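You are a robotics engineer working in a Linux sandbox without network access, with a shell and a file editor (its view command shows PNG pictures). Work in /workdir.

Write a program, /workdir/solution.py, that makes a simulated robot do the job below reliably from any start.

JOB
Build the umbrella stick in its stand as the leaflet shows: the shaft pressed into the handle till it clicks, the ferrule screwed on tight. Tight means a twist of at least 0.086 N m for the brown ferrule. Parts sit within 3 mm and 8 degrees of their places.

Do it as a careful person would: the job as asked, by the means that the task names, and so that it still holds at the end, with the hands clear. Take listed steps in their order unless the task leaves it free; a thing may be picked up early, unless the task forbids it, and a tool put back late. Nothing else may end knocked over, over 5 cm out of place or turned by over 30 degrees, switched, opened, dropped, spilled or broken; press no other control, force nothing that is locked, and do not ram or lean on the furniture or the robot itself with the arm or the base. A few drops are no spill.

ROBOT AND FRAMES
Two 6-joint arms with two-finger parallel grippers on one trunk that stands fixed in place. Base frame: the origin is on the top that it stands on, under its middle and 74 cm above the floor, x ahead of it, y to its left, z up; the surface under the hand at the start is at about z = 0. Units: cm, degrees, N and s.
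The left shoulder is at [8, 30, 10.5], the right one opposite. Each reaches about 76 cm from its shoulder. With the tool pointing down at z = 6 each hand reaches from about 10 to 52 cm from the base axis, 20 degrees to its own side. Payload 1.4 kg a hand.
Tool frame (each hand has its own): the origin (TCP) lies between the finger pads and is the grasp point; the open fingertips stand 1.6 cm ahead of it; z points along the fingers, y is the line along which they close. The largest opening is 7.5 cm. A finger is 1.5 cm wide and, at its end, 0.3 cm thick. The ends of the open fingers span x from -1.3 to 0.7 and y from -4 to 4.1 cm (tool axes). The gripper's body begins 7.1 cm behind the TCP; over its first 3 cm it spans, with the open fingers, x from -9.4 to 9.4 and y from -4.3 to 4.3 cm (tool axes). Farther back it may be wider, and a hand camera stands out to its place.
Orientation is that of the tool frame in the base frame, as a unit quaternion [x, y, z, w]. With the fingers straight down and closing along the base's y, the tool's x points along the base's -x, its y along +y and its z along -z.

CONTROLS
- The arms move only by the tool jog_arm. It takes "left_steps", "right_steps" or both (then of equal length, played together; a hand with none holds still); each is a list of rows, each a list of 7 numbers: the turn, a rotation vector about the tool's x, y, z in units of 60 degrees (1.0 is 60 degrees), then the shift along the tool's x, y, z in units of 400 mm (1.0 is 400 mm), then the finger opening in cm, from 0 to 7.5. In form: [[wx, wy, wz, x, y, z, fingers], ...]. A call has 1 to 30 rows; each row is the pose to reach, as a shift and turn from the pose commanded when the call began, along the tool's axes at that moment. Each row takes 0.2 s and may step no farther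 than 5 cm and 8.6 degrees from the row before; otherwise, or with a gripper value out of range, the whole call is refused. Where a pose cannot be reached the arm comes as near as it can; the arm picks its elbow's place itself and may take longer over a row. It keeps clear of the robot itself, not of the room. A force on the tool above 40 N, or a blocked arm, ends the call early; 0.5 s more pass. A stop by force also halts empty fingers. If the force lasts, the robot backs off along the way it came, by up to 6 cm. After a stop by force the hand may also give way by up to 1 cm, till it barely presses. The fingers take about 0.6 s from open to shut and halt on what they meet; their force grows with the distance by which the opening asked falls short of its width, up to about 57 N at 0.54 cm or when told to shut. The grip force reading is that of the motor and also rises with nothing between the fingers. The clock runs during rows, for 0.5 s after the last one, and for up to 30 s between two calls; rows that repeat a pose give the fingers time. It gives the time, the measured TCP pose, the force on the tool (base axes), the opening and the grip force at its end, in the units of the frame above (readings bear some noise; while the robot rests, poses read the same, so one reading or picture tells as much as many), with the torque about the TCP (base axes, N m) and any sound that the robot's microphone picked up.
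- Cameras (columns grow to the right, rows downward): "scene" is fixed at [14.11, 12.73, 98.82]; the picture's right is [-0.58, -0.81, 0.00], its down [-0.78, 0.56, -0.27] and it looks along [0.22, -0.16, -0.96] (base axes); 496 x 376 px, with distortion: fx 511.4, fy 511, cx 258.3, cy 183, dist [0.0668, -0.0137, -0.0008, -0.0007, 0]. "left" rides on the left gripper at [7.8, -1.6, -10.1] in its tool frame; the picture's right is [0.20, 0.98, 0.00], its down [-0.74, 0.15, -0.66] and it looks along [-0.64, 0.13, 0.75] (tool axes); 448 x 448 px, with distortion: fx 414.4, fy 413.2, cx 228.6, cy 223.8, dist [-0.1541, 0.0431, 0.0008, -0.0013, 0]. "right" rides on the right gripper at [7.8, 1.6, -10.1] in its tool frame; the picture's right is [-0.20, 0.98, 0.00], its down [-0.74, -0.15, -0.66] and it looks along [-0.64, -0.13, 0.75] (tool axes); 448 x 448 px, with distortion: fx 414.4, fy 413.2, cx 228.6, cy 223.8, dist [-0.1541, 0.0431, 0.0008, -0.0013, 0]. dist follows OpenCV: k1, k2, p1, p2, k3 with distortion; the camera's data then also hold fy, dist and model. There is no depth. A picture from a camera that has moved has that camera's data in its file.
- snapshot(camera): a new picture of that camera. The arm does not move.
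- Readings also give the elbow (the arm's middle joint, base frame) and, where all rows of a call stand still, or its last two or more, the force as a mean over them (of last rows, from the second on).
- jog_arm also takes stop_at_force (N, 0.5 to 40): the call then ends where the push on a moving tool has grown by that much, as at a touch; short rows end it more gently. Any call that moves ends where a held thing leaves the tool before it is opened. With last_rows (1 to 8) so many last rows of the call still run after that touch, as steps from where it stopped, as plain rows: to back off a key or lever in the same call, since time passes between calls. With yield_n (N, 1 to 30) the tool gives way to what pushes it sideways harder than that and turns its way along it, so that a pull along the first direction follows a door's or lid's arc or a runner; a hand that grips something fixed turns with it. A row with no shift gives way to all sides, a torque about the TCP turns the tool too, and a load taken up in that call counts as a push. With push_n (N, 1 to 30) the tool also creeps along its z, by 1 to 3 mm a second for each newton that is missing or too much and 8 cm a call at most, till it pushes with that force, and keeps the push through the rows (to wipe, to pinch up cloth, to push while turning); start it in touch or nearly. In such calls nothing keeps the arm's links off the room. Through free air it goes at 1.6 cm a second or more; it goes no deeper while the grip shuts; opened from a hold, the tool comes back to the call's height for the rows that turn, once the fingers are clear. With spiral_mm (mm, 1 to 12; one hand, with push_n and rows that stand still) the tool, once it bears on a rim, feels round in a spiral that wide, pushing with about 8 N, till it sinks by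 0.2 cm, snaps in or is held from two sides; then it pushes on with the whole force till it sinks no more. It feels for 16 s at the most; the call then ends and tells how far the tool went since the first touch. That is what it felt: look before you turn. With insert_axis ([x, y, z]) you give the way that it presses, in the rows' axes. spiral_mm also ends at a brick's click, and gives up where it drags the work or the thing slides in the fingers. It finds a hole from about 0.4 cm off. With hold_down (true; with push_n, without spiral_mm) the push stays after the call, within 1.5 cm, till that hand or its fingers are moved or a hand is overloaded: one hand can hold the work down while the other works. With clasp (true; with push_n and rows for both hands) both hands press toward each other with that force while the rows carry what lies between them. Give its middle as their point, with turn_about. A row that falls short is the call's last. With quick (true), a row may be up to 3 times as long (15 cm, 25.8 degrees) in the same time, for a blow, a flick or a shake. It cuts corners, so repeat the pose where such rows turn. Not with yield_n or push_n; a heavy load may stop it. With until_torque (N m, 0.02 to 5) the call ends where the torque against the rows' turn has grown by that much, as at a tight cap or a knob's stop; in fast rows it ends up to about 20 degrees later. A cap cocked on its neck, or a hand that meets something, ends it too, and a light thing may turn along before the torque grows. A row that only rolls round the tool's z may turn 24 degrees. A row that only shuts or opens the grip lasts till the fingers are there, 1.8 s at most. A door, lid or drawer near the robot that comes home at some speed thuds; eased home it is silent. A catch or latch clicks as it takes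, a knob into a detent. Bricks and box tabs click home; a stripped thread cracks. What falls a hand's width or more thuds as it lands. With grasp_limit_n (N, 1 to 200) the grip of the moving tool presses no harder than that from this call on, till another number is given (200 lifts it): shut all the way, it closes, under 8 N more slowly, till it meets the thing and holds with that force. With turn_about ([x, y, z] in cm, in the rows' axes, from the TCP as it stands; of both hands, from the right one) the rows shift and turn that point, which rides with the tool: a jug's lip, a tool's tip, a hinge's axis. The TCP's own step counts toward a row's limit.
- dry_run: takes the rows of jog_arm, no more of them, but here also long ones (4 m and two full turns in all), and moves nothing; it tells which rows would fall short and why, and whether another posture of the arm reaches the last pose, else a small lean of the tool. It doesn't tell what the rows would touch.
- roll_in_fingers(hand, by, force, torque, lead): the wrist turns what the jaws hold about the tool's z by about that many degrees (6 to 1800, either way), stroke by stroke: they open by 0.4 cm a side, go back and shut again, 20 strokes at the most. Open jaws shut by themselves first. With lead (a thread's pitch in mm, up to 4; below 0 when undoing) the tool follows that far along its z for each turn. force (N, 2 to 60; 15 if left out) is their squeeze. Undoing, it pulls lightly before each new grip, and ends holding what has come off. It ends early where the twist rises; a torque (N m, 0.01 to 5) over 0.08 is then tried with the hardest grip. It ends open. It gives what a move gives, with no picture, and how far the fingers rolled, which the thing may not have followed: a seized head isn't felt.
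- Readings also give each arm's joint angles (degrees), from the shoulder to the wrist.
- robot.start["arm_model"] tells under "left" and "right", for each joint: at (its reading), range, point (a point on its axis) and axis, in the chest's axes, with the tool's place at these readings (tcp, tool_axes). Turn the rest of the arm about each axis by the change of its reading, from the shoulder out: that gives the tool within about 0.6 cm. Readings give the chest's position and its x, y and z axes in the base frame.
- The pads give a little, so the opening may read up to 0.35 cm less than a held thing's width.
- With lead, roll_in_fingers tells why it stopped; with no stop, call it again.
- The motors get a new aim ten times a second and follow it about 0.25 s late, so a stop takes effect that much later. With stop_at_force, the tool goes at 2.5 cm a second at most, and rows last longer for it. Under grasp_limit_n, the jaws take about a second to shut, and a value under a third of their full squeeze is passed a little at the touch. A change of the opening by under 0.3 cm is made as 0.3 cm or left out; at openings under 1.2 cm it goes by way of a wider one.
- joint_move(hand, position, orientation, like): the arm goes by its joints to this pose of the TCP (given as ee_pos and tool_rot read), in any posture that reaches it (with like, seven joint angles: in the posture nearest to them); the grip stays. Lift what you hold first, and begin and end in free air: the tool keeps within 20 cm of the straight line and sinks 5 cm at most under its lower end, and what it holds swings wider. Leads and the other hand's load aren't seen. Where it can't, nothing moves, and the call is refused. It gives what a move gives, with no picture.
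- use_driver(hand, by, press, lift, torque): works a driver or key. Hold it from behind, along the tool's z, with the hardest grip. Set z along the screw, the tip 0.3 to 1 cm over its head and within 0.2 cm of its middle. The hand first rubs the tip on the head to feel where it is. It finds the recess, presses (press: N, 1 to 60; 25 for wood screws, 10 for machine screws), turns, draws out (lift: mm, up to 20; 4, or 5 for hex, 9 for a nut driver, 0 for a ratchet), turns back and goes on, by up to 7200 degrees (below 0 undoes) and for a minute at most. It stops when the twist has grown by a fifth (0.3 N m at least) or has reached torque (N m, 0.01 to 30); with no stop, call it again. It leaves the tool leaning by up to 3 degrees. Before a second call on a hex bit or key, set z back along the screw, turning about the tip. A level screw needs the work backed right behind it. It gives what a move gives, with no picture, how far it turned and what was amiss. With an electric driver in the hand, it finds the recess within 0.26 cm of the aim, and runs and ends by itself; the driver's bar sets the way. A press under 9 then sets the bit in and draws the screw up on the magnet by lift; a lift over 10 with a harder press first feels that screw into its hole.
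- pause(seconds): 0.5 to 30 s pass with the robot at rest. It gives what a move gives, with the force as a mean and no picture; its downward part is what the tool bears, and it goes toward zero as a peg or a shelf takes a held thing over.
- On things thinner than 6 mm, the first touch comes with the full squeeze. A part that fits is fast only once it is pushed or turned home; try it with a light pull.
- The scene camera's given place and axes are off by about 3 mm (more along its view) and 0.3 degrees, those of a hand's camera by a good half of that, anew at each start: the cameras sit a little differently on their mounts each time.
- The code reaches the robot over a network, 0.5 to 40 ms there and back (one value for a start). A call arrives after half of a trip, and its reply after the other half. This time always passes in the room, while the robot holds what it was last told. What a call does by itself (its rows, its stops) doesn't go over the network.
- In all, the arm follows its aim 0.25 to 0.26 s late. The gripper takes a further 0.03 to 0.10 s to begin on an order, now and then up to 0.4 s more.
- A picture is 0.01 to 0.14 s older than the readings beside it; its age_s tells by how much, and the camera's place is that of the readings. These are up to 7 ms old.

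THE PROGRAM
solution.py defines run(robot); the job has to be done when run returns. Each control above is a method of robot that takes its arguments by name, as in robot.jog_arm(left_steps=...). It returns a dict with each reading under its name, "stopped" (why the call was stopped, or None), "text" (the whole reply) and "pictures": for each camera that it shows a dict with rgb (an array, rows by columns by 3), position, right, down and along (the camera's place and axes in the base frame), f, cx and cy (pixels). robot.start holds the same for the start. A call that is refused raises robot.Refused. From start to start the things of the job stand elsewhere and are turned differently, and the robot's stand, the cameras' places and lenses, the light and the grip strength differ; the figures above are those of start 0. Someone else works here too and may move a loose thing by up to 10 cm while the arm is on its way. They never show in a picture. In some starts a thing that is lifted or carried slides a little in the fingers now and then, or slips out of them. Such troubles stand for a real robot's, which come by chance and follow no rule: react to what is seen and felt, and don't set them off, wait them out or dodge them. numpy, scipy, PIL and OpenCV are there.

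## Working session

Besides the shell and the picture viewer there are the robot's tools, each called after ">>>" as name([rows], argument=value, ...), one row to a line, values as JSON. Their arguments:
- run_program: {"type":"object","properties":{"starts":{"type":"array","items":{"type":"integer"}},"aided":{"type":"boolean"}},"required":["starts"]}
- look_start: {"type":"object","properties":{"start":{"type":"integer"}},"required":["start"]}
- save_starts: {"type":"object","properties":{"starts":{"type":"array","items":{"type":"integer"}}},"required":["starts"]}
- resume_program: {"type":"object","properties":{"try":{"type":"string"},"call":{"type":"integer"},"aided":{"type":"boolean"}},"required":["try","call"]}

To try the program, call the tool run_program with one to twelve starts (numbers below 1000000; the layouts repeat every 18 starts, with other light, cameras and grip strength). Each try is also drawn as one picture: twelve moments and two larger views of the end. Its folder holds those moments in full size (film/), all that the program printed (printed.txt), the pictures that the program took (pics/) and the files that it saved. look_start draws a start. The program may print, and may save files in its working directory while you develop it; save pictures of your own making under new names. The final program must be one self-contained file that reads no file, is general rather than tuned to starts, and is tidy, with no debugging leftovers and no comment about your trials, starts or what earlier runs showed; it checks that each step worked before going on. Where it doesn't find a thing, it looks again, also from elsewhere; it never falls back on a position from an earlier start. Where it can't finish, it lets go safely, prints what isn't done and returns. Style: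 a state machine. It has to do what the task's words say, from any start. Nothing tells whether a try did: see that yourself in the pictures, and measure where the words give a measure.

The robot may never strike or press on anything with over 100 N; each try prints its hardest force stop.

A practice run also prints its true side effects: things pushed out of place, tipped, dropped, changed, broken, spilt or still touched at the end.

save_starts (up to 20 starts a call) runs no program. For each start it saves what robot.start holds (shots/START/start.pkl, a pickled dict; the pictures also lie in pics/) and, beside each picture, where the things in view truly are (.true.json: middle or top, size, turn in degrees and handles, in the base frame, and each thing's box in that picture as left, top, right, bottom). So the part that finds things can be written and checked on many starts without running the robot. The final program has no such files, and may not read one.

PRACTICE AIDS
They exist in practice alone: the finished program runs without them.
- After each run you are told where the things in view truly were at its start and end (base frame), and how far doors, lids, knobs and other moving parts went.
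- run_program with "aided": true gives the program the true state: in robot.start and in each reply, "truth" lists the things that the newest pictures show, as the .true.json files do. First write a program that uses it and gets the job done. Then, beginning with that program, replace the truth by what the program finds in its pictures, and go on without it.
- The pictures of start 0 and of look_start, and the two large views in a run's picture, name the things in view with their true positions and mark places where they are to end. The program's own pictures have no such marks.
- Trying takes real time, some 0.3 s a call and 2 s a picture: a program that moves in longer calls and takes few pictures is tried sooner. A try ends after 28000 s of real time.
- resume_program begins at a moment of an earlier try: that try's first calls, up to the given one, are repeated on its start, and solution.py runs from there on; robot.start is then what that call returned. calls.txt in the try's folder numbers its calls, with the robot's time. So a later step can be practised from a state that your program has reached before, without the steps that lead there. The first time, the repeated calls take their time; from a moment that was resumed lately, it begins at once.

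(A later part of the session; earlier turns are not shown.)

```bash
cd /workdir; cat src/g_bench.py src/h_plan.py
```

```text
# ------------------------------------------------------------------------ what lies on the table

PEGS = np.array([(x, y, 0.9) for x in (-6.5, 0, 6.5) for y in (-3, 3)])
BOARDS = ("board 1", "board 2")
DISCS = ("washer", "rosette", "cap")
SEARCH_ORDER = ("handle", "rosette", "washer", "cup", "ferrule", "cap", "runner", "notch", "sleeve", "spring")
LIKENESS = collections.defaultdict(lambda: 0.35, handle=0.25, ferrule=0.22)      # score from which a part counts as found

# Where the tool waits out of the scene camera's sight: x, y toward its own side, z, azimuth inward, lean.
PARKING = [(22, 44, 26, -42, 30), (34, -8, 27, 40, 45), (10, 66, 27, -86, 48)]
# Where it goes for the pictures that calibrate it: x, y toward its own side, z, azimuth inward, lean, bank, roll.
TOUR = [(30, 20, 27, 35, 40, 0, 0), (40, 16, 26, 10, 45, 22, -10), (42, 4, 27, 5, 48, -15, 15),
        (33, -3, 26, 10, 38, 10, 0), (36, 7, 15, 20, 20, -18, -12), (40, 12, 13, 40, 35, 15, 12),
        (27, 3, 15, 5, 15, 0, 0), (26, 10, 22, 0, 30, -20, 0), (38, 0, 17, 35, 45, 0, -15)]


def footprint(thing):
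    """The upright obstacles that cover a thing."""
    place, points = thing.place, carry(thing.place, thing.shape.points)
    top = points[:, 2].max()
    if thing.name == "stand":
        return [prism(place, (4.2, 5.0), top=0.9), prism(place, (2.34, 2.34), top=top)]
    if thing.name == "board":
        return [prism(place, (10, 6.25), top=top)] + [prism(pose(p), radius=0.4, top=2.2) for p in carry(place, PEGS)]
    centre, size, yaw = cv2.minAreaRect(points[:, :2].astype(np.float32))
    radius = min(size) / 2 * (1.0 if place[2, 2] > 0.7 and thing.name != "handle" else 0.4)
    return [prism(pose([*centre, 0], spin(2, yaw)), np.array(size) / 2 - radius, radius, top)]


class Bench:
    """The things on the table, and the looking that keeps this knowledge fresh."""

    def __init__(self, rig):
        self.rig = rig
        self.things, self.views, self.scenes, self.tried = {}, [], [], []
        self.clutter = np.zeros((0, 3))

    def note(self, key, thing):
        self.things[key] = thing
        self.rig.obstacles[key] = footprint(thing)

    def forget(self, key):
        self.things.pop(key, None), self.rig.obstacles.pop(key, None)

    @property
    def boards(self):
        return [thing for thing in self.things.values() if thing.name == "board"]

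    def support(self, name, point):
        """The height at which a thing rests at a point of the table."""
        for fixture in self.things.values():
            local = carry(inverse(fixture.place), point)[:2]
            if fixture.name == "stand" and np.all(abs(local) < (4.2, 5.0)):
                return 0.8
            if fixture.name == "board" and np.all(abs(local) < (10, 6.25)):
                return 1.9 if name in DISCS and norm(PEGS[:, :2] - local, axis=1).min() < 1.3 else 0.9
        return 0.0

    def lies_flat(self, thing):
        """Whether a disc lies on something that leaves no room under its rim."""
        if thing.name not in DISCS or tilt_of(thing) > 20 or self.is_mounted(thing):
            return False
        return self.support(thing.name, thing.place[:3, 3]) < 1.5

    def is_mounted(self, thing):
        return bool(norm((thing.place - self.things["stand"].place)[:2, 3]) < 1.5 and tilt_of(thing) < 20)

    def screens(self, name, point):
        """The known things that may hide part of something at a point."""
        return [thing for key, thing in self.things.items()
                if key != name and thing.name != "board" and norm((thing.place[:3, 3] - point)[:2]) < 9]

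    def open_table(self, points, margin=0.0):
        """Which points lie in front of the leaflet and beside the robot."""
        free = prism_distance(points * [1, 1, 0], self.rig.obstacles["robot"]).min(1) > margin
        if self.rig.wall is not None:
            local = carry(inverse(self.rig.wall[0]), points * [1, 1, 0])
            free &= (local[:, 2] > margin) | (abs(local[:, 0]) > self.rig.wall[1] - 2)
        return free

    # -- looking

    def parked(self, arm, place=PARKING[0]):
        x, y, z, azimuth, lean = place
        return arm.chain.motors(pose([x, -arm.chain.side * y, z], leaning(arm.chain.side * azimuth, lean)))

    def is_parked(self, arm):
        return abs(arm.q - self.parked(arm)).max() < 4

    def park(self, arm, place=PARKING[0]):
        self.rig.travel(arm, self.parked(arm, place))

    def covering(self, arm, motors):
        """Balls that cover an arm with room to spare."""
        centres, radii = arm.balls(motors)
        radii[-5:] += (1.0, 2.5, 1.5, 0.5, 0.0)
        return np.vstack([centres[0], arm.chain.base + np.outer([-8, -3, 3], UP)]), np.r_[radii + 0.5, 4.5, 5, 6]

    def scene(self):
        view = self.rig.snapshot()
        view.balls = [self.covering(arm, arm.q) for arm in self.rig.arms]
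        return view

    def overview(self, *earlier):
        """Scene pictures that together show as much of the table as can be; what was seen before no longer counts."""
        for arm in self.rig.arms:
            self.park(arm)
        self.views, self.scenes, self.tried = [], [self.scene(), *earlier], []
        grid = np.mgrid[12:52:2, -26:35:2, 0:1].reshape(3, -1).T
        for (k, arm), place in itertools.product(enumerate(self.rig.arms), PARKING[1:]):
            first = self.scenes[0]
            unseen = grid[shadowed(first, grid, first.balls[k]) & ~np.any([in_sight(view, grid) for view in self.scenes], 0)]
            if np.sum(~shadowed(first, unseen, self.covering(arm, self.parked(arm, place)))) > 15:
                self.park(arm, place)
                self.scenes.append(self.scene())
        for arm in self.rig.arms:
            self.park(arm)

    def tour(self, arm):
        """Hand pictures of the table and the leaflet from many sides."""
        rig, side, views = self.rig, arm.chain.side, []
        self.park(rig.other(arm))
        for x, y, z, azimuth, lean, bank, roll in TOUR:
            rotation = spin(2, side * azimuth) @ spin(0, side * bank) @ spin(1, 180 - lean) @ spin(2, side * roll)
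            for lift in (0, 4, 8, 12):
                goal = arm.chain.motors(pose([x, -side * y, z + lift], rotation @ spin(1, -1.5 * lift)))
                if goal is not None and rig.clearance(arm, goal, TRAVEL_FLOOR) > 2:
                    rig.travel(arm, goal)
                    views.append(rig.snapshot(arm))
                    break
        return views

    def vantage(self, arm, point, bearing, lean, distance, partner=None, screens=(), margin=2.0):
        """Motor angles that give a camera a free sight of a point, near a wished bearing, lean and distance."""
        options = np.mgrid[-90:91:15, 0:61:12, 0:10:3, -18:10:9].reshape(4, -1).T
        costs = np.sum(((options - (0, lean, 0, -9)) / (25, 20, 4, 14)) ** 2, 1)
        quads = [carry(thing.place, thing.shape.quads) for thing in screens]
        for (swerve, tilt, extra, dip), cost in zip(options[np.argsort(costs)], np.sort(costs)[:700]):
            camera = pose(rotation=leaning(bearing + swerve, tilt)) @ arm.mount
            eye = point - (distance + extra) * camera[:3, :3] @ spin(0, -dip)[:, 2]
            goal = arm.chain.motors(pose(eye - camera[:3, 3], leaning(bearing + swerve, tilt)), 3.0)
            if (goal is not None and self.rig.clearance(arm, goal, 4.0, partner=partner) > margin
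                    and not (quads and blocked(eye, point[None], np.concatenate(quads))[0])):
                return cost, goal
        return np.inf, None

    def sightings(self, point, count=3):
        """The stored hand pictures that show a point best, from different sides."""
        ring = point + circle(1.5, 0, 6)
        views = [view for view in self.views if norm(view.eye - point) < 38 and view.eye[2] > 0.4 * norm(view.eye - point)
                 and in_sight(view, ring).all()]
        chosen = []
        for view in sorted(views, key=lambda view: norm(view.eye - point)):
            if all(angle_between(view.eye - point, other.eye - point) > 18 for other in chosen):
                chosen.append(view)
        return chosen[:count]

    def look(self, point, distance=22.0, lean=5):
        """Takes one more hand picture of a point, from a new side."""
        taken = [heading(point - view.eye) for view in self.sightings(point, 9)]
        taken += [bearing for spot, bearing in self.tried if norm(spot - point) < 3]
        options = []
        for arm in self.rig.arms:
            radial = heading(point - arm.chain.base)
            for bearing in radial + np.array([0, -50, 50]):
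                if all(abs(wrap(bearing - other)) > 30 for other in taken):
                    cost, goal = self.vantage(arm, point, bearing, lean, distance, self.parked(self.rig.other(arm)))
                    options.append((cost + 2 * self.is_parked(arm) + abs(bearing - radial) / 50, goal, arm, bearing))
        _, goal, arm, bearing = min(options, key=lambda option: option[0], default=[None] * 4)
        if goal is not None:
            self.tried.append((point, bearing))
            self.park(self.rig.other(arm))
            self.rig.travel(arm, goal)
            self.views.append(self.rig.snapshot(arm))
        return goal is not None

    # -- finding

    def find_fixture(self, key, views):
        """Finds the stand or a peg board in some pictures, away from the other fixtures. Returns a score with it."""
        others = [self.things[other].place[:2, 3] for other in ("stand", *BOARDS) if other != key and other in self.things]

        def allowed(points):
            apart = [norm(points[:, :2] - point, axis=1) > 9 for point in others]
            return np.all([points[:, 0] < 50, abs(points[:, 1]) < 32, self.open_table(points, 3.0), *apart], 0)

        score, thing = find_plate(views, key.split()[0], allowed)
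        self.rig.log("fixture", key, round(score, 2), thing.place[:3, 3], round(heading(thing.place[:3, 0])), len(views))  #DBG
        fit(views, {thing: [1, 1, 1e-3, 1e-3, 1e-3, 5]})
        return score, thing

    def find_fixtures(self, thorough):
        """Finds the stand and the boards from above; where that leaves a doubt, the hands look from high up as well."""
        self.rig.tints["scene"], scouting = table_tint(self.scenes), []
        for view in self.scenes:
            view.tint = self.rig.tints["scene"]
        for key in ("stand", *BOARDS):
            options = [self.find_fixture(key, self.scenes)]
            if thorough or options[0][0] < SURE:
                if not scouting:
                    scouting = [view for arm in self.rig.arms for view in self.tour(arm)]
                    adjust_arms(self.rig.arms, scouting, match_views(scouting))
                options.append(self.find_fixture(key, scouting))
            score, thing = max(options, key=lambda option: option[0])
            if score < 0.42:
                raise Trouble(f"the {thing.name} is not to be seen")
            self.note(key, thing)

    def follow_boards(self):
        """Notes where a board that was moved lies now, and moves along what it carries."""
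        for key in BOARDS:
            before, (score, now) = self.things[key].place, self.find_fixture(key, self.scenes)
            shift, angle = now.place[:3, 3] - before[:3, 3], wrap(heading(now.place[:3, 0]) - heading(before[:3, 0]), 180)
            if score > 0.75 and (norm(shift) > 0.7 or abs(angle) > 4):
                change = moved(before, shift, spin(2, angle)) @ inverse(before)
                for name, thing in list(self.things.items()):
                    if np.all(abs(carry(inverse(before), thing.place[:3, 3])[:2]) < (10, 6.25)):
                        self.note(name, thing.at(change @ thing.place))

    def calibrate(self):
        """Learns where the hands and cameras truly are. The shaft may stand anywhere on a board meanwhile."""
        rig, fixtures = self.rig, list(self.things.values())
        rig.obstacles["shaft"] = [prism(board.place, (6.5, 3), 1.0, 18.6) for board in self.boards]
        for arm in rig.arms:
            self.views += self.tour(arm)
            for fixture in fixtures:
                point = middle_of(fixture)
                goal = self.vantage(arm, point, heading(point - arm.chain.base), 5, 25)[1]
                if goal is not None:
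                    rig.travel(arm, goal)
                    self.views.append(rig.snapshot(arm))
        spots = adjust_arms(rig.arms, self.views, match_views(self.views))
        for arm in rig.arms:
            own = [view for view in self.views if view.arm is arm]
            rig.tints[arm.hand] = table_tint(own) * [1, 1, 0]
            for view in own:
                view.tint = rig.tints[arm.hand]
        change = level_arms(rig.arms, self.views, fixtures)
        rig.log("calibrated", len(self.views), len(spots), [arm.chain.offset for arm in rig.arms], turn_of(change[:3, :3]), [f.place[:2, 3] for f in fixtures])  #DBG
        scores = [locate(self.views, f.at(f.place), (0.2, 0.2, 0.2), charting=edge_chart)[0] for f in fixtures]
        if min(scores) < 0.4 or norm(turn_of(change[:3, :3])) > 4:
            raise Trouble("the hands' cameras do not agree with the picture from above")
        rig.wall = find_leaflet(carry(change, spots), rig.random)
        for key, fixture in list(self.things.items()):
            self.note(key, fixture)
        view, given = self.scenes[0], self.scenes[0].pose
        fit([view], {view: [0.5, 0.5, 0.5, 0.4, 0.4, 1.5], **{Thing(f.name, f.place): 1e-3 for f in fixtures}},
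            spreads=(6, 4, 3, 2, 1.4, 1))
        rig.scene_error = view.pose @ inverse(given) @ rig.scene_error
        for other in self.scenes:
            other.pose = view.pose

    def find_holder(self):
        """Finds the peg in which the shaft stands; returns whether there is one."""
        options = []
        for point in np.vstack([carry(board.place, PEGS) for board in self.boards]):
            holder, shaft = Thing("holder", pose(point)), Thing("shaft", pose(point))
            views = [view for view in self.views + self.scenes if norm(view.eye - point) < 48 or not view.arm]
            options.append((locate(views, holder, (0.3, 0.3, 0.1))[0] * locate(views, shaft, (0.3, 0.3, 0), [holder])[0], point))
        self.rig.log("holder", np.sqrt(sorted(o[0] for o in options)[::-1][:4]))  #DBG
        for _, point in sorted(options, key=lambda option: -option[0])[:4]:
            holder, shaft = Thing("holder", pose(point)), Thing("shaft", pose(point))
            while len(self.sightings(point + 3 * UP)) < 2 and self.look(point + 3 * UP, 24):
                pass
            views = self.sightings(point + 3 * UP)
            score = locate(views, holder, (0.4, 0.4, 0.2))[0] * locate(views, shaft, (0.4, 0.4, 0), [holder])[0]
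            self.rig.log("holder", point, len(views), np.sqrt(score).round(2), holder.place[:3, 3] - point, shaft.place[:3, 3] - point)  #DBG
            if score > 0.2 ** 2:
                self.note("holder", Thing("holder", pose(point)))
< truncated lines 272-288 >
...if score > 0.12 and all(norm(middle_of(thing) - point) > 2 for _, point in distinct):
                distinct.append((score, middle_of(thing)))
        return distinct

    def verify(self, name, point, eager):
        """How well a part at a point explains the hand pictures; if eager, takes those that are missing."""
        for _ in range(3):
            if len(self.sightings(point)) >= 2 or not eager or not self.look(point):
                break
        views = self.sightings(point)
        if not views:
            return 0.0, None
        score, thing = examine(views, name, point, self.support, self.screens(name, point))
        self.rig.log("  verify", name, point, len(views), round(score, 2), middle_of(thing), thing.place[:3, 2])  #DBG
        if name == "handle" and score > LIKENESS[name] and tilt_of(thing) > 20:
            self.find_hole(thing)
        return score, thing

    def find_hole(self, handle):
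        """Looks at an end of the handle, and turns its frame over if the hole is at the other end than was thought."""
        over = handle.place @ pose(2 * handle.shape.middle, spin(0, 180))
        ends = [place @ pose(2 * handle.shape.middle) for place in (handle.place, over)]
        for _ in range(5):
            options = [(angle_between(view.eye - end[:3, 3], end[:3, 2]), k, view) for k, end in enumerate(ends)
                       for view in self.views if norm(view.eye - end[:3, 3]) < 40 and in_sight(view, carry(end, circle(1, 0, 8))).all()]
            angle, k, view = min(options, key=lambda option: option[0], default=(90, 0, None))
            if angle < 68:
                seen = handle.at(handle.place)
                locate([view], seen, (0.6, 0.6, 0.6))
                face = moved(ends[k], seen.place[:3, 3] - handle.place[:3, 3])
                light = [sample(shades(view), view.project(carry(face, circle(radius, 0))))[:, 2] for radius in (0.1, 0.3, 0.5, 0.9)]
                self.rig.log("hole", k, angle, np.median(light[3]) - np.min(light[:3]))  #DBG
                if (np.median(light[3]) - np.min(light[:3]) > 0.3) == (k == 1):
                    handle.place = over
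                return
            self.look(middle_of(handle), 24, 30)

    def find(self, name, pictures, known=0.0):
        """Looks for a part wherever some pictures hint at it, and notes it if it beats a known score. Returns the score."""
        hints, best, where = self.hints(name, pictures)[:7], known, None
        self.rig.log("hints", name, [(round(float(s), 2), p[:2].round(0)) for s, p in hints])  #DBG
        for likelihood, point in hints:
            if likelihood < 0.9 * best * hints[0][0]:
                break
            score, thing = self.verify(name, point, best < SURE + 0.1)
            if score > best:
                best, where = score, thing
        if where is not None and len(self.sightings(middle_of(where))) < 2:
            best, where = self.verify(name, middle_of(where), True)
        if best <= max(known, LIKENESS[name]):
            return known
        self.note(name, where)
        return best

    def sweep(self, name):
        """Looks for a part with the hands' cameras, patch by patch of the table."""
        for y, xs in zip((0, 16, 30, -16, -30), itertools.cycle([(16, 32, 48), (48, 32, 16)])):
            for x in xs:
                if self.look(np.array([x, y, 1.0]), 30) and self.find(name, self.views[-1:]):
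                    return True
        return False

    def find_clutter(self):
        """Notes whatever else the scene pictures show on the table as low obstacles."""
        (x0, y0), (x1, y1) = WORK_AREA
        grid = np.mgrid[x0:x1:1.5, y0:y1:1.5, 1:2].reshape(3, -1).T
        known = [p for thing in self.things.values() for p in footprint(thing)]
        grid = grid[self.open_table(grid, 1.0) & (prism_distance(grid * [1, 1, 0], known).min(1) > 1.5)]
        taken = np.zeros(len(grid), bool)
        for view in self.scenes:
            pixels, mask = view.project(grid), np.ones((view.height, view.width), np.uint8)
            for thing in self.things.values():
                cv2.fillConvexPoly(mask, cv2.convexHull(view.project(carry(thing.place, thing.shape.points)).astype(np.int32)), 0)
            wood = sample(cv2.blur(layers(view, "table")[..., 3], (3, 3)), pixels)
            taken |= (wood < 0.35) & (sample(cv2.erode(mask, np.ones((7, 7))), pixels) > 0) & in_sight(view, grid)
        self.clutter = grid[taken & (prism_distance(grid * [1, 1, 0], self.rig.obstacles["robot"]).min(1) > 3)]

    def mind_clutter(self, point):
        near = self.clutter[norm(self.clutter - point, axis=1) < 16]
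        self.rig.obstacles["clutter"] = [prism(pose(cell), radius=1.3, top=2.8) for cell in near]


# ------------------------------------------------------------------------------ planning grasps

TIP = np.array([0.15, 0.0, 1.6])        # the middle of the fingers' end edge, in the tool frame
SOCKET_RIM, HANDLE_TOP, SHAFT_STEP, SHAFT_TIP = 3.25, 6.4, 17.3, 21.33      # heights in the stand

# In the leaflet's order: height of the fingertips on the part, its width there, the squeeze (N), the height of its seat.
Part = collections.namedtuple("Part", "grip width squeeze seat")
PARTS = {"handle": Part(3.6, 3.0, 25, 0.8), "shaft": Part(4.8, 0.77, 200, 3.83), "cup": Part(0.8, 3.8, 8, 6.42),
         "spring": Part(1.8, 1.2, 8, 6.7), "runner": Part(3.2, 2.26, 9, 9.3), "sleeve": Part(1.35, 1.36, 10, 13.7),
         "notch": Part(0.65, 2.36, 12, 17.32), "washer": Part(-0.25, 2.8, 7, 18.62), "rosette": Part(-0.25, 3.72, 7, 18.92),
         "cap": Part(-0.25, 3.2, 8, 19.22), "ferrule": Part(1.2, 1.6, 12, 20.03)}
LIFT = collections.defaultdict(lambda: 5.0, shaft=9.0)       # how far a part is lifted before it is carried off
HOVER = collections.defaultdict(lambda: 2.2, shaft=4.5)      # how high it arrives over what it goes into or onto
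MOUTHS = collections.defaultdict(lambda: SHAFT_TIP, handle=SOCKET_RIM, shaft=HANDLE_TOP)
REVERSIBLE = ("spring", "sleeve", "washer", "rosette")
Grasp = collections.namedtuple("Grasp", "arm hold opening rise")


def hold_on(name, azimuth, lean, depth=0.0, flat=False):
    """A tool pose in a part's own frame. A disc that lies flat is taken with the fingertips' lower corners."""
    rotation = leaning(azimuth, lean)
    beyond, height = 0.7 if name == "shaft" else 0.25, PARTS[name].grip
    if flat:
        beyond, height = 0.55 * np.cos(rad(lean)) - 0.12, 0.55 * np.sin(rad(lean)) + 0.1
    return pose(spin(2, azimuth) @ (beyond, 0, height) - rotation @ (TIP - depth * UP), rotation)


def release_pose(held, place):
    """The tool pose that sets a held part at a place, or a little higher if the fingertips would meet the table."""
    tool = place @ inverse(held.place)
    return moved(tool, UP * max(0.0, 0.45 - carry(tool, [TIP - (0.6, 0, 0), TIP + (0.6, 0, 0)])[:, 2].min()))


def lean_of(tool):
    """The fingers' lean from straight down, below zero when the camera's side is up."""
    return deg(np.arctan2(-tool[2, 0], -tool[2, 2]))


def azimuth_of(tool):
    return heading(np.cross(tool[:3, 1], UP))


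def squared_up(thing):
    """Turns a part's frame within its symmetry, so that its y axis is as level as can be and it points upward."""
    place = thing.place
    if thing.name in REVERSIBLE and place[2, 2] < -0.3:
        place = place @ pose(2 * thing.shape.middle, spin(0, 180))
    yaw = heading(place[2, :2]) if place[2, 2] < 0.995 else 0.0
    return place @ pose(rotation=spin(2, 90 * round(yaw / 90) if thing.name == "handle" else yaw))


class Planner:
    """Chooses how to take a part so that it can be brought to its place."""

    def __init__(self, rig, bench):
        self.rig, self.bench = rig, bench

    def reaches(self, arm, tools, opening, skip=(), margin=2.5):
        """The arm's gaps at some tool poses with the other arm parked, or None if one is out of reach."""
        motors = [arm.chain.motors(tool, margin) for tool in tools]
        if any(q is None for q in motors):
            return None
        partner = self.bench.parked(self.rig.other(arm))
        return np.min(self.rig.gaps(arm, np.array(motors), skip, opening, False, partner), 0)

    def stance(self, arm, name, hold, caution=1.0):
        """The part's upright pose over the stand, at height zero, in which an arm brings it to its seat best."""
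        stand, seat = self.bench.things["stand"].place, PARTS[name].seat
        heights = seat if name in ("handle", "shaft") else max(seat, 10.0), MOUTHS[name] + HOVER[name]
        radial = heading(stand[:3, 3] - arm.chain.base) - azimuth_of(hold)
        yaws = radial + np.array([0, 12, -12, 25, -25, 40, -40, 55, -55])
        if name == "handle":
            yaws = sorted(heading(stand[:3, 0]) + np.arange(4) * 90, key=lambda yaw: abs(wrap(yaw - radial)))[:2]
        for yaw in yaws:
            place = pose(stand[:3, 3], spin(2, yaw))
            gaps = self.reaches(arm, [moved(place, UP * z) @ hold for z in heights], PARTS[name].width + 1,
                                ("stick", "later", "stand", name), 4 * caution)
            if gaps is not None and gaps.min() > 0.8 * caution:
                return place
        return None

    def holds(self, thing, direct):
        """Ways to take a part, each with a cost: direct ones suit its way onto the stick, the others only lift it."""
        name, place = thing.name, squared_up(thing)
        lying, flat = bool(place[2, 2] < 0.5), self.bench.lies_flat(thing)
        frames = [place] + [place @ pose(2 * thing.shape.middle, spin(0, 180))] * (lying and name in REVERSIBLE)
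        azimuths = range(0, 360, 90 if name == "handle" or lying else 12)
        if lying:
            leans = {60: 0, 56: 0.3, 64: 0.6, 72: 1.2, 80: 1.8, 90: 2.4} if direct else {56: 0, 90: 1, -90: 1, 75: 1.3, -75: 1.3, 105: 1.3, -105: 1.3}
        elif direct:
            leans = {57: 0, 60: 0.5, 54: 0.5} if name == "shaft" else {38: flat, 32: 0.6, 44: 0.6 + flat}
        else:
            leans = {15: 0, 0: 0.5, 30: 0.3, -15: 1}
        depths = (0.3, 0, -0.2) if lying else (0,) if flat else (0, -0.25)
        for frame, azimuth, lean, depth in itertools.product(frames, azimuths, leans, depths):
            hold = hold_on(name, azimuth, lean, depth, flat)
            tool = frame @ hold
            if -36 < lean_of(tool) < 62 and abs(tool[2, 1]) < 0.3:
                yield leans[lean] + 4 * abs(tool[2, 1]) - 3 * depth, frame, hold

    def grasp(self, thing, direct=True):
        """The best grasp of a part, or None. Sets the part's frame to suit."""
        name, options = thing.name, []
        self.bench.mind_clutter(middle_of(thing))
        for (cost, frame, hold), arm in itertools.product(self.holds(thing, direct), self.rig.arms):
            q = arm.chain.motors(frame @ hold, 4.0)
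            if q is not None:
                options.append((cost + (q[5] / 70) ** 2 + 8 / arm.chain.room(q), arm, frame, hold))
        skip = [name] + ["holder"] * (name == "shaft") + ["stick"] * self.bench.is_mounted(thing) + ["later"] * (name == "handle")
        sunk = self.bench.support(name, middle_of(thing)) - carry(thing.place, thing.shape.points)[:, 2].min()
        best, fits = None, {}
        for cost, arm, frame, hold in sorted(options, key=lambda option: option[0]):
            if best is not None and cost > best[0]:
                break
            tool = moved(frame @ hold, UP * max(sunk, 0.0))
            rise = -5.5 * tool[:3, 2] + UP if name == "shaft" and frame[2, 2] > 0.5 else 4.5 * UP - 2 * tool[:3, 2]
            for spare in (1.7, 1.0):
                opening = PARTS[name].width + spare
                gaps = self.reaches(arm, [moved(tool, rise * s) for s in (0, 0.18, 0.55, 1)] + [moved(tool, LIFT[name] * UP)], opening, skip)
                if gaps is None or gaps.min() < 0.1:
                    continue
                key = arm.hand, round(lean_of(hold))
                if direct and key not in fits:
                    fits[key] = self.stance(arm, name, hold) is not None
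                total = cost + 5 * max(0, 1.0 - gaps[1:].min()) + 6 * max(0, 0.25 - gaps[0]) + 1.7 - spare
                if fits.get(key, True) and (best is None or total < best[0]):
                    best = total, frame, Grasp(arm, hold, opening, rise)
        if best is None:
            return None
        thing.place = best[1]
        return best[2]

    def will_be_free(self, thing):
        """Whether a hand will get at a part when the stick stands."""
        self.rig.obstacles["later"] = [prism(self.bench.things["stand"].place, radius=2.0, top=SHAFT_TIP)]
        try:
            return self.grasp(thing.at(thing.place)) is not None
        finally:
            del self.rig.obstacles["later"]

    def free_spots(self):
        """Places on the bare table with room all round, the roomiest first."""
        grid = np.mgrid[14:49:2, -24:33:2, 0:1].reshape(3, -1).T.astype(float)
        grid = grid[self.bench.open_table(grid, 5.0)]
        others = [p for key, group in self.rig.obstacles.items() if key != "clutter" for p in group]
        others += [prism(pose(cell), radius=1.3, top=3) for cell in self.bench.clutter]
        room = np.minimum(prism_distance(grid, others).min(1), norm(grid - self.bench.things["stand"].place[:3, 3], axis=1) - 7)
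        spots = []
        for k in np.argsort(0.05 * norm(grid - (30, 0, 0), axis=1) - np.minimum(room, 6)):
            if room[k] > 2.5 and all(norm(grid[k] - spot) > 3 for spot in spots):
                spots.append(grid[k])
        return spots[:12]

    def resting_place(self, arm):
        """Where to put the held part down, upright if it can be done, so that it can be taken for mounting."""
        held, fallback, upright = arm.load, None, lean_of(inverse(arm.load.place))
        leans = [lean for lean in (upright, upright - 90 * np.sign(upright)) if -37 < lean < 62]
        for lean, spot in itertools.product(leans, self.free_spots()):
            self.bench.mind_clutter(spot)
            for swerve in sorted(range(-165, 181, 45 if lean == upright else 15), key=abs):
                rotation = leaning(heading(spot - arm.chain.base) + swerve, lean) @ held.place[:3, :3]
                centre = spot - UP * ((held.shape.points - held.shape.middle) @ rotation[2]).min()
                place = pose(centre - rotation @ held.shape.middle, rotation)
                tool = release_pose(held, place)
                gaps = self.reaches(arm, [tool, moved(tool, 6 * UP)], PARTS[held.name].width + 1.4)
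                if gaps is not None and gaps.min() > 0.1:
                    fallback = place if fallback is None else fallback
                    if all(self.will_be_free(Thing(held.name, moved(place, rotation=spin(2, error), about=centre)))
                           for error in (0, -9, 9)):
                        return place
        if fallback is None:
            raise Trouble("there is no room to put it down")
        return fallback
```

```bash
cd /workdir; cat src/i_job.py
```

```text
# ---------------------------------------------------------------------------------- the job

State = enum.Enum("State", "WAKE SURVEY NEXT FIND PICK SET_ASIDE SEAT INSERT PRESS THREAD SCREW CHECK RECOVER FINISH")
MOUNTING = {"handle": State.SEAT, "shaft": State.INSERT}
TIGHT = 0.086               # N m that the ferrule needs
TWIST_MARGIN = 0.035        # N m by which the measured twist has to pass that
SEEN = 0.43                 # score from which a part counts as seen on the stand
PATIENCE = 6                # troubles that are put up with for one part


class Job:
    """The state machine. Each state is the method of its name and returns the state that follows."""

    def __init__(self, robot):
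        self.rig = Rig(robot)
        self.bench = Bench(self.rig)
        self.planner = Planner(self.rig, self.bench)
        self.todo, self.name = list(PARTS), None
        self.arm, self.direct = self.rig.right, True
        self.target, self.joined = None, False
        self.troubles, self.set_asides, self.doubts = collections.Counter(), collections.Counter(), []
        self.unseen = set()

    def work(self, state=State.WAKE):
        while state is not None:
            self.rig.log("==", state.name, self.name)  #DBG
            self.rig.tag = f"{state.name} {self.name}"  #DBG
            if hasattr(self.rig, "calls"): _checkpoint(self, state)  #DBG
            if STOP_AFTER and STOP_AFTER == (state.name, self.name): return  #DBG
            try:
                state = getattr(self, state.name.lower())()
            except Exception as trouble:
                self.rig.log("TROUBLE", trouble, "" if isinstance(trouble, Trouble) else __import__("traceback").format_exc())  #DBG
                print(f"{(self.name or 'survey').capitalize()}: {trouble}.")
                self.troubles[self.name] += 1
                state = State.RECOVER if self.troubles[self.name] <= PATIENCE else State.FINISH

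    # -- getting to know the table

    def wake(self):
        """Lifts both hands straight up, clear of anything that may stand near them, and finds the stand and the boards."""
        self.rig.reset()
        self.bench.things.clear()
        first = self.bench.scene()
        for arm in self.rig.arms:
            x, y, z = arm.tool[:3, 3]
            path = [arm.chain.motors(pose([x, y, h], leaning(0, np.interp(h, [13, 16, 25], [0, 14, 40]))), -3)
                    for h in np.linspace(z + 1, 25, 12)]
            if z < 20 and lean_of(arm.tool) < 10:
                self.rig.follow(arm, [q for q in path if q is not None], 1.5)
                self.rig.regain(arm)
        self.rig.obstacles["shaft"] = [prism(pose([35, 0, 0]), (20, 34), top=18.6)]
        self.bench.overview(first)
        self.bench.find_fixtures(thorough=bool(self.troubles))
        return State.SURVEY

    def survey(self):
        """Calibrates the arms and finds every part."""
        bench = self.bench
        bench.calibrate()
        tour = list(bench.views)
        if not bench.find_holder():
            raise Trouble("the shaft is not to be seen")
        for name in SEARCH_ORDER:
            score = bench.find(name, bench.scenes)
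            if score < LIKENESS[name] + 0.15 and not bench.find(name, tour, score):
                bench.sweep(name)
        bench.find_clutter()
        return State.NEXT

    def next(self):
        """Chooses the next part; first comes any that lies so that the stick would bar the way to it."""
        if not self.todo:
            return State.FINISH
        self.name, self.direct, self.joined = self.todo[0], True, False
        for name in self.todo[2:] if "shaft" in self.todo else ():
            thing = self.bench.things.get(name)
            if thing and tilt_of(thing) > 20 and not self.set_asides[name] and not self.planner.will_be_free(thing):
                self.set_asides[name] += 1
                if self.planner.grasp(thing, False):
                    self.name, self.direct = name, False
                    break
        return State.PICK if self.name in self.bench.things else State.FIND

    def find(self):
        """Looks for a part that is not where it was: from above first, then with the hands' cameras."""
        bench, name = self.bench, self.name
        bench.overview()
        bench.follow_boards()
        bench.forget(name)
        if name == "shaft" and bench.find_holder() or bench.find(name, bench.scenes) or bench.sweep(name):
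            self.unseen.discard(name)
            bench.find_clutter()
            return State.PICK
        if name not in self.unseen:
            raise Trouble("it is not to be seen")
        self.doubts.append(f"the {name} was let go on the stick but not seen there")
        return self.tick_off()

    # -- taking a part and putting it down

    def glance(self, arm, thing, reach):
        """Corrects a resting part's bearing from one picture. Returns whether it still lies where it was seen."""
        view, screens = self.rig.snapshot(arm), self.bench.screens(thing.name, middle_of(thing))
        before, camera, tilt = thing.place, view.pose, 1.0 if tilt_of(thing) > 3 else 1e-3
        score = [locate([view], thing, (span, span, span), screens)[0] for span in (reach, 0.25)][-1]
        fit([view], {thing: [1e-3, 1e-3, 1e-3, tilt, tilt, 3], view: [1e-3, 1e-3, 1e-3, 0.4, 0.4, 0.4]}, screens)
        shift = carry(camera @ inverse(view.pose), middle_of(thing)) - carry(before, thing.shape.middle)
        shift -= unit(middle_of(thing) - view.eye) * (shift @ unit(middle_of(thing) - view.eye))
        self.rig.log("glance", _record("glance", [view], [thing]), round(score, 2), shift, turn_of(thing.place[:3, :3] @ before[:3, :3].T), _truth(self.rig, thing.name))  #DBG
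        thing.place = moved(thing.place, carry(before, thing.shape.middle) + shift - middle_of(thing))
        return score > 0.25 and norm(shift) < 1.0

    def make_room(self, thing):
        """Turns to the nearest loose neighbour of a part that no hand can get at."""
        near = [(norm(middle_of(other) - middle_of(thing)), name) for name, other in self.bench.things.items()
                if name in self.todo and name not in (thing.name, "shaft", *DISCS) and self.set_asides[name] < 2]
        for distance, name in sorted(near):
            if distance < 12 and self.planner.grasp(self.bench.things[name], False):
                self.set_asides[name] += 1
                self.name, self.direct = name, False
                return State.PICK
        self.bench.forget(thing.name)
        raise Trouble("no hand can get at it")

    def pick(self):
        """Takes the part: so that it can be mounted if that can be done, or else so as to set it aside."""
        rig, name = self.rig, self.name
        thing, part = self.bench.things[name], PARTS[name]
        grasp, self.joined = self.planner.grasp(thing, self.direct), False
        if grasp is None and self.direct:
            grasp, self.direct = self.planner.grasp(thing, False), False
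        if grasp is None:
            return self.make_room(thing)
        arm = self.arm = grasp.arm
        rig.log("grasp", arm.hand, self.direct, "lean %.0f world %.0f az %.0f open %.1f" % (lean_of(grasp.hold), lean_of(thing.place @ grasp.hold), azimuth_of(thing.place @ grasp.hold), grasp.opening), thing.place[:3, 3])  #DBG
        self.bench.park(rig.other(arm))
        arm.grip = OPEN
        rig.travel(arm, arm.chain.motors(moved(thing.place @ grasp.hold, grasp.rise), 0.5))
        for share, reach in ((0.7, 0.6), (0.35, 0.5)):
            rig.slide(arm, moved(thing.place @ grasp.hold, share * grasp.rise), 0.8)
            if not self.glance(arm, thing, reach):
                raise Trouble("it is no longer where it was")
            arm.grip = grasp.opening
        goal = thing.place @ grasp.hold
        rig.slide(arm, goal, 0.5)
        rig.settle(arm, goal, TIP, (0.12, 0.12, 1.5, 2.0), tries=8)
        if self.bench.lies_flat(thing):
            self.sink(0.45, arm.tool[:3, 3])
        rig.squeeze(arm, part.squeeze)
        rig.log("gripped", arm.opening, STATES[-1][1][arm.hand][4])  #DBG
        if abs(arm.opening - part.width + 0.05) > 0.3:
            raise Trouble("the fingers did not close on it")
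        held = arm.load = Thing(name, inverse(arm.tool) @ thing.place, arm)
        axis = held.place[:3, 2]
        held.place = moved(held.place, rotation=swing(axis, axis * [1, 0, 1]), about=carry(held.place, UP * part.grip))
        held.place[1, 3] = 0
        self.bench.forget(name)
        rig.slide(arm, moved(arm.tool, LIFT[name] * UP), 0.6)
        view = rig.snapshot(arm)  #DBG
        rig.log("lifted", _record("lifted", [view], [held]), arm.opening, round(locate([view], held.at(held.place), (0.4, 0.2, 0.4))[0], 2), _truth(rig, name))  #DBG
        self.check_hold()
        return MOUNTING.get(name, State.THREAD) if self.direct else State.SET_ASIDE

    def check_hold(self):
        if self.arm.opening < max(PARTS[self.name].width - 0.9, 0.35):
            self.arm.load = None
            raise Trouble("it slipped out of the fingers")

    def let_go(self, spare=1.4):
        """Opens the fingers and draws the hand away: backward from the stand, upward from the table."""
        rig, arm = self.rig, self.arm
        rig.set_grip(arm, min(OPEN, PARTS[self.name].width + spare))
        arm.load, tool = None, arm.tool
        at_stand = norm((tool - self.bench.things["stand"].place)[:2, 3]) < 3.5
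        away = -5 * unit(np.cross(tool[:3, 1], UP)) + 0.5 * UP if at_stand else 4.5 * UP - 2 * tool[:3, 2]
        if rig.straight(arm, moved(tool, away)) is not None:
            rig.slide(arm, moved(tool, away), 0.8)

    def put_down(self):
        """Sets the held part on a free spot of the table, and returns that spot."""
        rig, arm = self.rig, self.arm
        place = self.planner.resting_place(arm)
        goal = release_pose(arm.load, place)
        rig.log("resting place", place[:3, 3], place[:3, 2], lean_of(goal))  #DBG
        self.bench.park(rig.other(arm))
        self.bench.mind_clutter(place[:3, 3])
        rig.travel(arm, arm.chain.motors(moved(goal, 6 * UP), 0.5))
        self.check_hold()
        rig.slide(arm, moved(goal, 0.8 * UP), 0.6)
        rig.slide(arm, moved(goal, -0.2 * UP), 0.3, learn=False)
        self.let_go()
        self.bench.note(self.name, Thing(self.name, place))
        return middle_of(self.bench.things[self.name])

    def set_aside(self):
        """Puts the part where it is easier to take, and looks at how it has come to rest."""
        bench, name = self.bench, self.name
        self.set_asides[name] += 1
        if self.set_asides[name] > PATIENCE:
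            return State.FINISH
        point = self.put_down()
        bench.views, bench.tried = [], []
        score, thing = bench.verify(name, point, True)
        if score < LIKENESS[name]:
            raise Trouble("it did not stay where it was put")
        bench.note(name, thing)
        return State.NEXT

    # -- bringing a part to the stand

    def mounted(self):
        """The things that are in the stand, each where it belongs."""
        stand = self.bench.things["stand"].place
        return [Thing(name, stand @ pose(UP * part.seat)) for name, part in PARTS.items() if name not in self.todo]

    def built(self):
        """What the next part goes into or onto, as one thing with the stand's frame."""
        stand, names = self.bench.things["stand"], [thing.name for thing in self.mounted()]
        names = [name for name in names[1:] if name != "spring"] or names
        lofts = [loft + UP * PARTS[name].seat for name in names for loft in SHAPES[name].lofts]
        return Thing("stand", stand.place, shape=Shape(*(lofts or stand.shape.lofts)))

    def foot(self):
        return (self.arm.tool @ self.arm.load.place)[:3, 3]

    def height(self):
        """How high the held part's foot is in the stand."""
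        return carry(inverse(self.target.place), self.foot())[2]

    def mate(self, level, offset=(0, 0, 0)):
        """The tool pose that has the held part in line with the target, its foot at a level."""
        held, target = self.arm.load, self.target.place
        now = (self.arm.tool @ held.place)[:3, :3]
        rotation = swing(now[:, 2], target[:3, 2]) @ now
        if self.name == "handle":
            rotation = spin(2, wrap(heading(target[:3, 0]) - heading(rotation[:, 0]), 90)) @ rotation
        return pose(carry(target, UP * level) + offset, rotation) @ inverse(held.place)

    def bring(self):
        """Carries the part over the stand, and sets the other hand's camera to watch it meet its target."""
        rig, arm, helper, level = self.rig, self.arm, self.rig.other(self.arm), MOUTHS[self.name]
        self.target, hold = self.built(), inverse(arm.load.place)
        self.bench.mind_clutter(self.target.place[:3, 3])
        stances = (self.planner.stance(arm, self.name, hold, caution) for caution in (1.0, 0.4))
        stance = next((stance for stance in stances if stance is not None), None)
        if stance is None:
            self.direct = False
            raise Trouble("it sits in the fingers so that it cannot be brought to the stand")
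        rig.travel(arm, arm.chain.motors(moved(stance, UP * (level + HOVER[self.name])) @ hold, 0.5))
        working = arm.chain.motors(moved(stance, UP * level) @ hold, 0.5)
        bearing, point = azimuth_of(stance @ hold) - 90 * arm.chain.side, stance[:3, 3] + UP * (level + 0.5)
        helper.grip = OPEN
        rig.travel(helper, self.bench.vantage(helper, point, bearing, 50 if level > 10 else 38, 20, working)[1])
        for gap in np.arange(HOVER[self.name] - 1.6, 0, -2.3):
            self.measure(0.8)
            rig.slide(arm, self.mate(level + gap), 0.5)

    def measure(self, reach=0.3):
        """Finds the held part and its target in both hands' pictures."""
        rig, held, target = self.rig, self.arm.load, self.target
        self.check_hold()
        views = [rig.snapshot(self.arm), rig.snapshot(rig.other(self.arm))]
        before = held.place, target.place  #DBG
        target.shape.middle = UP * self.height()
        # DBG-BEGIN
        options = track(views, held, target, reach)
        return \
        rig.log("measure", _record("measure", views, [held, target]), options, "held", held.place[:3, 3] - before[0][:3, 3], turn_of(held.place[:3, :3] @ before[0][:3, :3].T)[1].round(1), "target", carry(target.place, UP * self.height()) - carry(before[1], UP * self.height()), (target.place[:2, 2] * 57.3).round(1),  #DBG
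                "rel", carry(inverse(target.place), self.foot()), "tilt %.1f" % angle_between((self.arm.tool @ held.place)[:3, 2], target.place[:3, 2]), _truth(rig, held.name))  #DBG
        # DBG-END
        track(views, held, target, reach)

    def course(self, point):
        """How a point of the hand moves for each cm that it rises by the shoulder alone."""
        way = self.arm.chain.twists(self.arm.links, point)[:3, 1]
        return way / way[2]

    def line_up(self, level, gap, play, offset):
        """Brings the foot to a gap over a level, so that sinking by the shoulder alone takes it into its target.

        A part that will not go there rests on something, and is lifted for a better look.
        """
        arm = self.arm
        within = np.array([play, 0.6 * gap, 1.3, 1.5 if self.name == "handle" else 10])
        for attempt in range(5):
            self.measure(0.6 if attempt == 0 else 0.3)
            course, foot = self.course(self.foot()), arm.load.place[:3, 3]
            goal = self.mate(level, offset + gap * course)
            if self.rig.settle(arm, goal, foot, within * (1.3 + 0.15 * attempt), course, 0) <= 1:
                return
            if self.rig.settle(arm, goal, foot, within, course, 8) > 7:
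                self.rig.slide(arm, moved(arm.tool, 1.8 * UP), 0.4, learn=False)

    def sink(self, depth, point):
        """Lowers a point of the hand by the shoulder alone, which moves it straighter than all joints together do."""
        arm = self.arm
        q = arm.q  #DBG
        aims, slope = np.tile(arm.q + arm.rest, (6, 1)), arm.chain.twists(arm.links, point)[2, 1]
        aims[:, 1] = arm.q[1] + arm.lag[1, 1] - depth / slope * np.array([0.3, 0.55, 0.8, 1, 1, 1])
        self.rig.send(arm, aims)
        self.rig.log("sank", round(depth, 2), "dq", arm.q - q, arm.force)  #DBG

    def enter(self, level, play, tries=6):
        """Gets the part's foot past an edge at a level; when it catches, lifts it and aims anew, a little beside."""
        for attempt in range(tries):
            offset = 0.5 * play * min(attempt, 4) * spin(2, 137 * attempt)[:, 0]
            self.line_up(level, 0.45 if self.name in ("shaft", "spring") else 0.33, play, offset)
            upright = self.target.place
            self.sink(self.height() - level + 0.85, self.foot())
            self.measure(0.8)
            height, beside = self.height(), norm(carry(inverse(self.target.place), self.foot())[:2])
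            self.target.place = upright
            self.rig.log("enter", attempt, "depth %.2f beside %.2f" % (level - height, beside))  #DBG
            if height < level - 0.35 and beside < 0.33:
                self.joined = True
                return True
            self.rig.slide(self.arm, self.mate(level + 0.55), 0.3, learn=False)
        return False

    def lower(self, level):
        """Leads the part down along its target step by step; where it binds, tries again a little beside."""
        rig, binds = self.rig, 0
        while self.height() > level + 0.35 and binds < 4:
            start, upright = self.height(), self.target.place
            goal = max(level, start - (1.2 if binds else 1.8))
            rig.slide(self.arm, self.mate(goal), 0.4, learn=False)
            rig.log("lowered", "%.2f for %.2f" % (self.height(), goal), carry(inverse(upright), self.foot())[:2])  #DBG
            if self.height() > goal + min(0.6, 0.6 * (start - goal)):
                binds += 1
                self.measure(0.8)
                self.joined = self.height() < MOUTHS[self.name] - 0.6
                self.target.place = upright
                if not self.joined:
                    raise Trouble("it catches at the very start")
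                relieved = self.mate(self.height() + 0.3, 0.12 * spin(2, 137 * binds)[:, 0])
                rig.slide(self.arm, relieved, 0.3, learn=False)
                rig.settle(self.arm, relieved, self.arm.load.place[:3, 3], (0.1, 0.2, 1.3, 3.0), tries=5)

    # -- mounting

    def seat(self):
        """Sets the handle into the stand's socket."""
        self.bring()
        if not self.enter(SOCKET_RIM, 0.08):
            raise Trouble("it does not go into the socket")
        self.lower(PARTS["handle"].seat - 0.1)
        self.let_go()
        return State.CHECK

    def insert(self):
        """Stands the shaft in the handle's hole."""
        self.bring()
        if not self.enter(HANDLE_TOP, 0.05):
            raise Trouble("it does not go into the handle")
        self.lower(PARTS["shaft"].seat + 0.1)
        self.rig.set_grip(self.arm, 3.0)
        self.arm.load = None
        return State.PRESS

    def press(self):
        """Takes the shaft higher up with the hand nearly upright, and presses it straight down till it clicks."""
        rig, arm, base = self.rig, self.arm, self.target.place[:3, 3]
        azimuth = heading(base - arm.chain.base)
        tools = [pose(base + UP * z - leaning(azimuth, lean) @ (0, 0, 0.3), leaning(azimuth, lean))
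                 for z, lean in ((12.3, 55), (14.8, 40), (14.8, 28), (14.0, 15))]
        for tool in tools[:-1]:
            rig.slide(arm, tool, 1.0)
        rig.heard = ""
        for strongest in (24, 30, 36):
            rig.slide(arm, tools[-1], 1.0)
            rig.settle(arm, tools[-1], within=(0.12, 0.3, 1.0, 3.0), tries=5)
            rig.squeeze(arm, 200)
            if arm.opening < 0.4:
                raise Trouble("it does not stand in the handle")
            q, top = arm.q, arm.tool[2, 3]
            per_newton = -deg(arm.chain.twists(arm.links, base + 5 * UP)[2]) / 100 / STIFFNESS
            for force in np.linspace(6, strongest, 6):
                aim = q + arm.rest + per_newton * force
                rig.send(arm, [(arm.aim + aim) / 2, aim, aim])
                rig.log("press", force, (top - arm.tool[2, 3]).round(2), arm.force)  #DBG
                if rig.clicked() or arm.tool[2, 3] < top - 1.0:
                    break
            rig.send(arm, np.linspace(arm.aim, arm.q + arm.rest, 5)[1:])
            rig.set_grip(arm, 3.0)
            if rig.clicked():
                break
        else:
            self.doubts.append("the shaft gave no click")
        for tool in tools[-2:0:-1]:
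            rig.slide(arm, tool, 1.0)
        self.let_go(2.2)
        return State.CHECK

    def thread(self):
        """Puts a part over the shaft's tip and leads it down as far as the hand can follow."""
        part = PARTS[self.name]
        self.bring()
        if not self.enter(SHAFT_TIP, 0.05 if part.seat > SHAFT_STEP else 0.07):
            raise Trouble("it does not go over the tip")
        if self.name == "ferrule":
            self.rig.set_grip(self.arm, 3.8)
            self.arm.load = None
            return State.SCREW
        if part.seat < SHAFT_STEP:
            self.lower(SHAFT_STEP + 0.6)
        if part.seat > SHAFT_STEP or self.enter(SHAFT_STEP, 0.04, 4):
            room = 7.1 / max(np.cos(rad(lean_of(self.arm.tool))), 0.1)
            self.lower(max(part.seat + 0.8, SHAFT_TIP - room - part.grip, 10.0))
        self.let_go()
        return State.CHECK

    def swing_round(self, azimuth, speed, sink=0.0):
        """Swings the hand about the stick's axis, to an azimuth that counts from the line to its shoulder."""
        arm, centre = self.arm, carry(self.target.place, UP * (PARTS["ferrule"].seat + 0.1 - sink))
        radial = heading(centre - arm.chain.base)
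        now = wrap(azimuth_of(arm.tool) - radial)
        path = [arm.chain.motors(pose(centre) @ hold_on("ferrule", radial + a, 40), 0)
                for a in np.linspace(now, azimuth, int(abs(azimuth - now) / 5) + 2)[1:]]
        if any(q is None for q in path):
            raise Trouble("the hand cannot swing round the stick")
        self.rig.follow(arm, path, speed, learn=False)
        return arm.torque[2] + np.cross(arm.tool[:3, 3] - centre, arm.force)[2] / 100

    def stroke(self, squeeze, stops=(10, -10, -30, -45)):
        """Turns the ferrule on by a quarter, unless it slips in the fingers. Returns the mean torque at some stops."""
        self.swing_round(45, 4.0)
        self.rig.squeeze(self.arm, squeeze)
        if self.arm.opening < 1.0:
            raise Trouble("it is not on the tip")
        torques = [self.swing_round(azimuth, 3.0, 0.35) for azimuth in stops]
        self.rig.snapshot(self.arm) if len(stops) > 1 else None  #DBG
        self.rig.log("stroke", squeeze, np.array(torques), np.mean(torques).round(3), STATES[-1][1][self.arm.hand][4], _truth(self.rig, "ferrule"), _truth(self.rig, "shaft"))  #DBG
        self.rig.set_grip(self.arm, 3.8)
        return np.mean(torques)

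    def screw(self):
        """Screws the ferrule on. The fingers are the torque limiter, and the twist is what they bear beyond free running."""
        rig, arm = self.rig, self.arm
        self.bench.park(rig.other(arm))
        rig.slide(arm, pose(carry(self.target.place, UP * (PARTS["ferrule"].seat + 0.4))) @ hold_on("ferrule", azimuth_of(arm.tool), 40))
        for _ in range(9):
            self.stroke(8, [-45])
        free = np.mean([self.stroke(8) for _ in range(4)])
        squeeze, twists = 36, [0.0]
        while min(twists[-2:]) < TIGHT + TWIST_MARGIN and len(twists) < 24:
            twists.append(self.stroke(squeeze) - free)
            if 0.05 < min(twists[-2:]) and twists[-1] < TIGHT + TWIST_MARGIN:
                squeeze = min(squeeze + 6, 66)
        print(f"Ferrule: twist {np.mean(twists[-2:]):.2f} N m.")
        rig.log("twists", np.array(twists))  #DBG
        if np.mean(twists[-2:]) < TIGHT:
            self.doubts.append("the ferrule did not come tight")
        self.swing_round(-8, 4.0)
        rig.squeeze(arm, 12)
        self.swing_round(4, 0.8, 0.4)
        rig.snapshot(arm), rig.log("turned back", _truth(rig, "ferrule"), _truth(rig, "shaft"))  #DBG
        self.let_go()
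        return State.CHECK

    # -- checking and recovering

    def seen_on_stand(self, views, level):
        """How clearly the best of some pictures shows the part on the stand's axis, its foot at a level."""
        scores = [0.0]
        for view in views:
            stick = self.built()
            thing = Thing(self.name, stick.place @ pose(UP * level))
            stick.shape.middle = UP * level + thing.shape.middle
            locate([view], stick, (0.8, 0.8, 0.3), [thing], edge_chart)
            edges, colour = (locate([view], thing.at(stick.place @ pose(UP * level)), (0.25,) * 3, [stick], charting)[0]
                             for charting in (edge_chart, colour_chart))
            scores.append(edges * colour ** 0.25)
        self.rig.log("on stand", round(level, 2), np.array(scores[1:]), _record("check", views, [thing, stick]), _truth(self.rig, self.name), _truth(self.rig, "handle"))  #DBG
        return max(scores)

    def check(self):
        """Looks whether the part has reached its seat; one that hangs higher up is taken off and put on again."""
        bench, name, seat = self.bench, self.name, PARTS[self.name].seat
        stand = bench.things["stand"].place
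        views, bench.views, bench.tried = [self.rig.snapshot(arm) for arm in self.rig.arms], [], []
        self.joined = False
        for _ in range(3):
            if self.seen_on_stand(views, seat) > SEEN:
                return self.tick_off()
            if bench.look(carry(stand, UP * seat + SHAPES[name].middle), 24, 35):
                views = bench.views[-1:]
        low, high = {"handle": (1.4, SOCKET_RIM), "shaft": (4.4, HANDLE_TOP)}.get(name, (max(seat + 0.6, SHAFT_STEP), SHAFT_TIP))
        score, level = max((self.seen_on_stand(bench.views, level), level) for level in np.arange(low, high + 0.3, 0.5))
        if score < SEEN:
            self.unseen.add(name)
            raise Trouble("it is not to be seen on the stand")
        bench.note(name, Thing(name, stand @ pose(UP * level)))
        self.troubles[name] += 1
        return State.PICK if self.troubles[name] <= PATIENCE else State.FINISH

    def tick_off(self):
        self.todo.remove(self.name)
        self.rig.obstacles["stick"] = [p for thing in self.mounted() for p in footprint(thing)]
        return State.NEXT

    def recover(self):
        """Gets the hand free after a trouble, and chooses how to go on."""
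        arm = self.arm
        if self.name is None:
            for arm in self.rig.arms:
                self.bench.park(arm)
            return State.WAKE
        if arm.load is not None:
            self.check_hold()
        self.bench.park(self.rig.other(arm))
        if arm.load is None or self.joined:
            self.let_go()
            return State.CHECK if self.joined else State.FIND
        if self.rig.straight(arm, moved(arm.tool, 2 * UP)) is not None:
            self.rig.slide(arm, moved(arm.tool, 2 * UP), 0.5)
        again = self.direct and (self.troubles[self.name] % 2 or self.name in ("shaft", *DISCS))
        return MOUNTING.get(self.name, State.THREAD) if again else State.SET_ASIDE

    def finish(self):
        """Lets go of whatever is held, takes the hands away, and says what is not done."""
        steps = [self.let_go if self.joined else self.put_down] * (self.arm.load is not None)
        steps += [functools.partial(self.rig.set_grip, self.arm, OPEN)] * (self.arm.grip < 1)
        for step in steps + [functools.partial(self.bench.park, arm) for arm in self.rig.arms]:
            try:
                step()
            except Exception as trouble:
                print(f"Clearing the hands: {trouble}.")
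        undone = [f"the {name} is not on the stick" for name in self.todo] + self.doubts
        print(f"Not done: {'; '.join(undone)}." if undone else "The umbrella stick is built.")


def run(robot):
    # DBG-BEGIN
    try:
        if RESUME:
            job, state = _resume(robot, RESUME)
            return job.work(state)
        return Job(robot).work()
    finally:
        _dump(robot)
    # DBG-END
    Job(robot).work()
```

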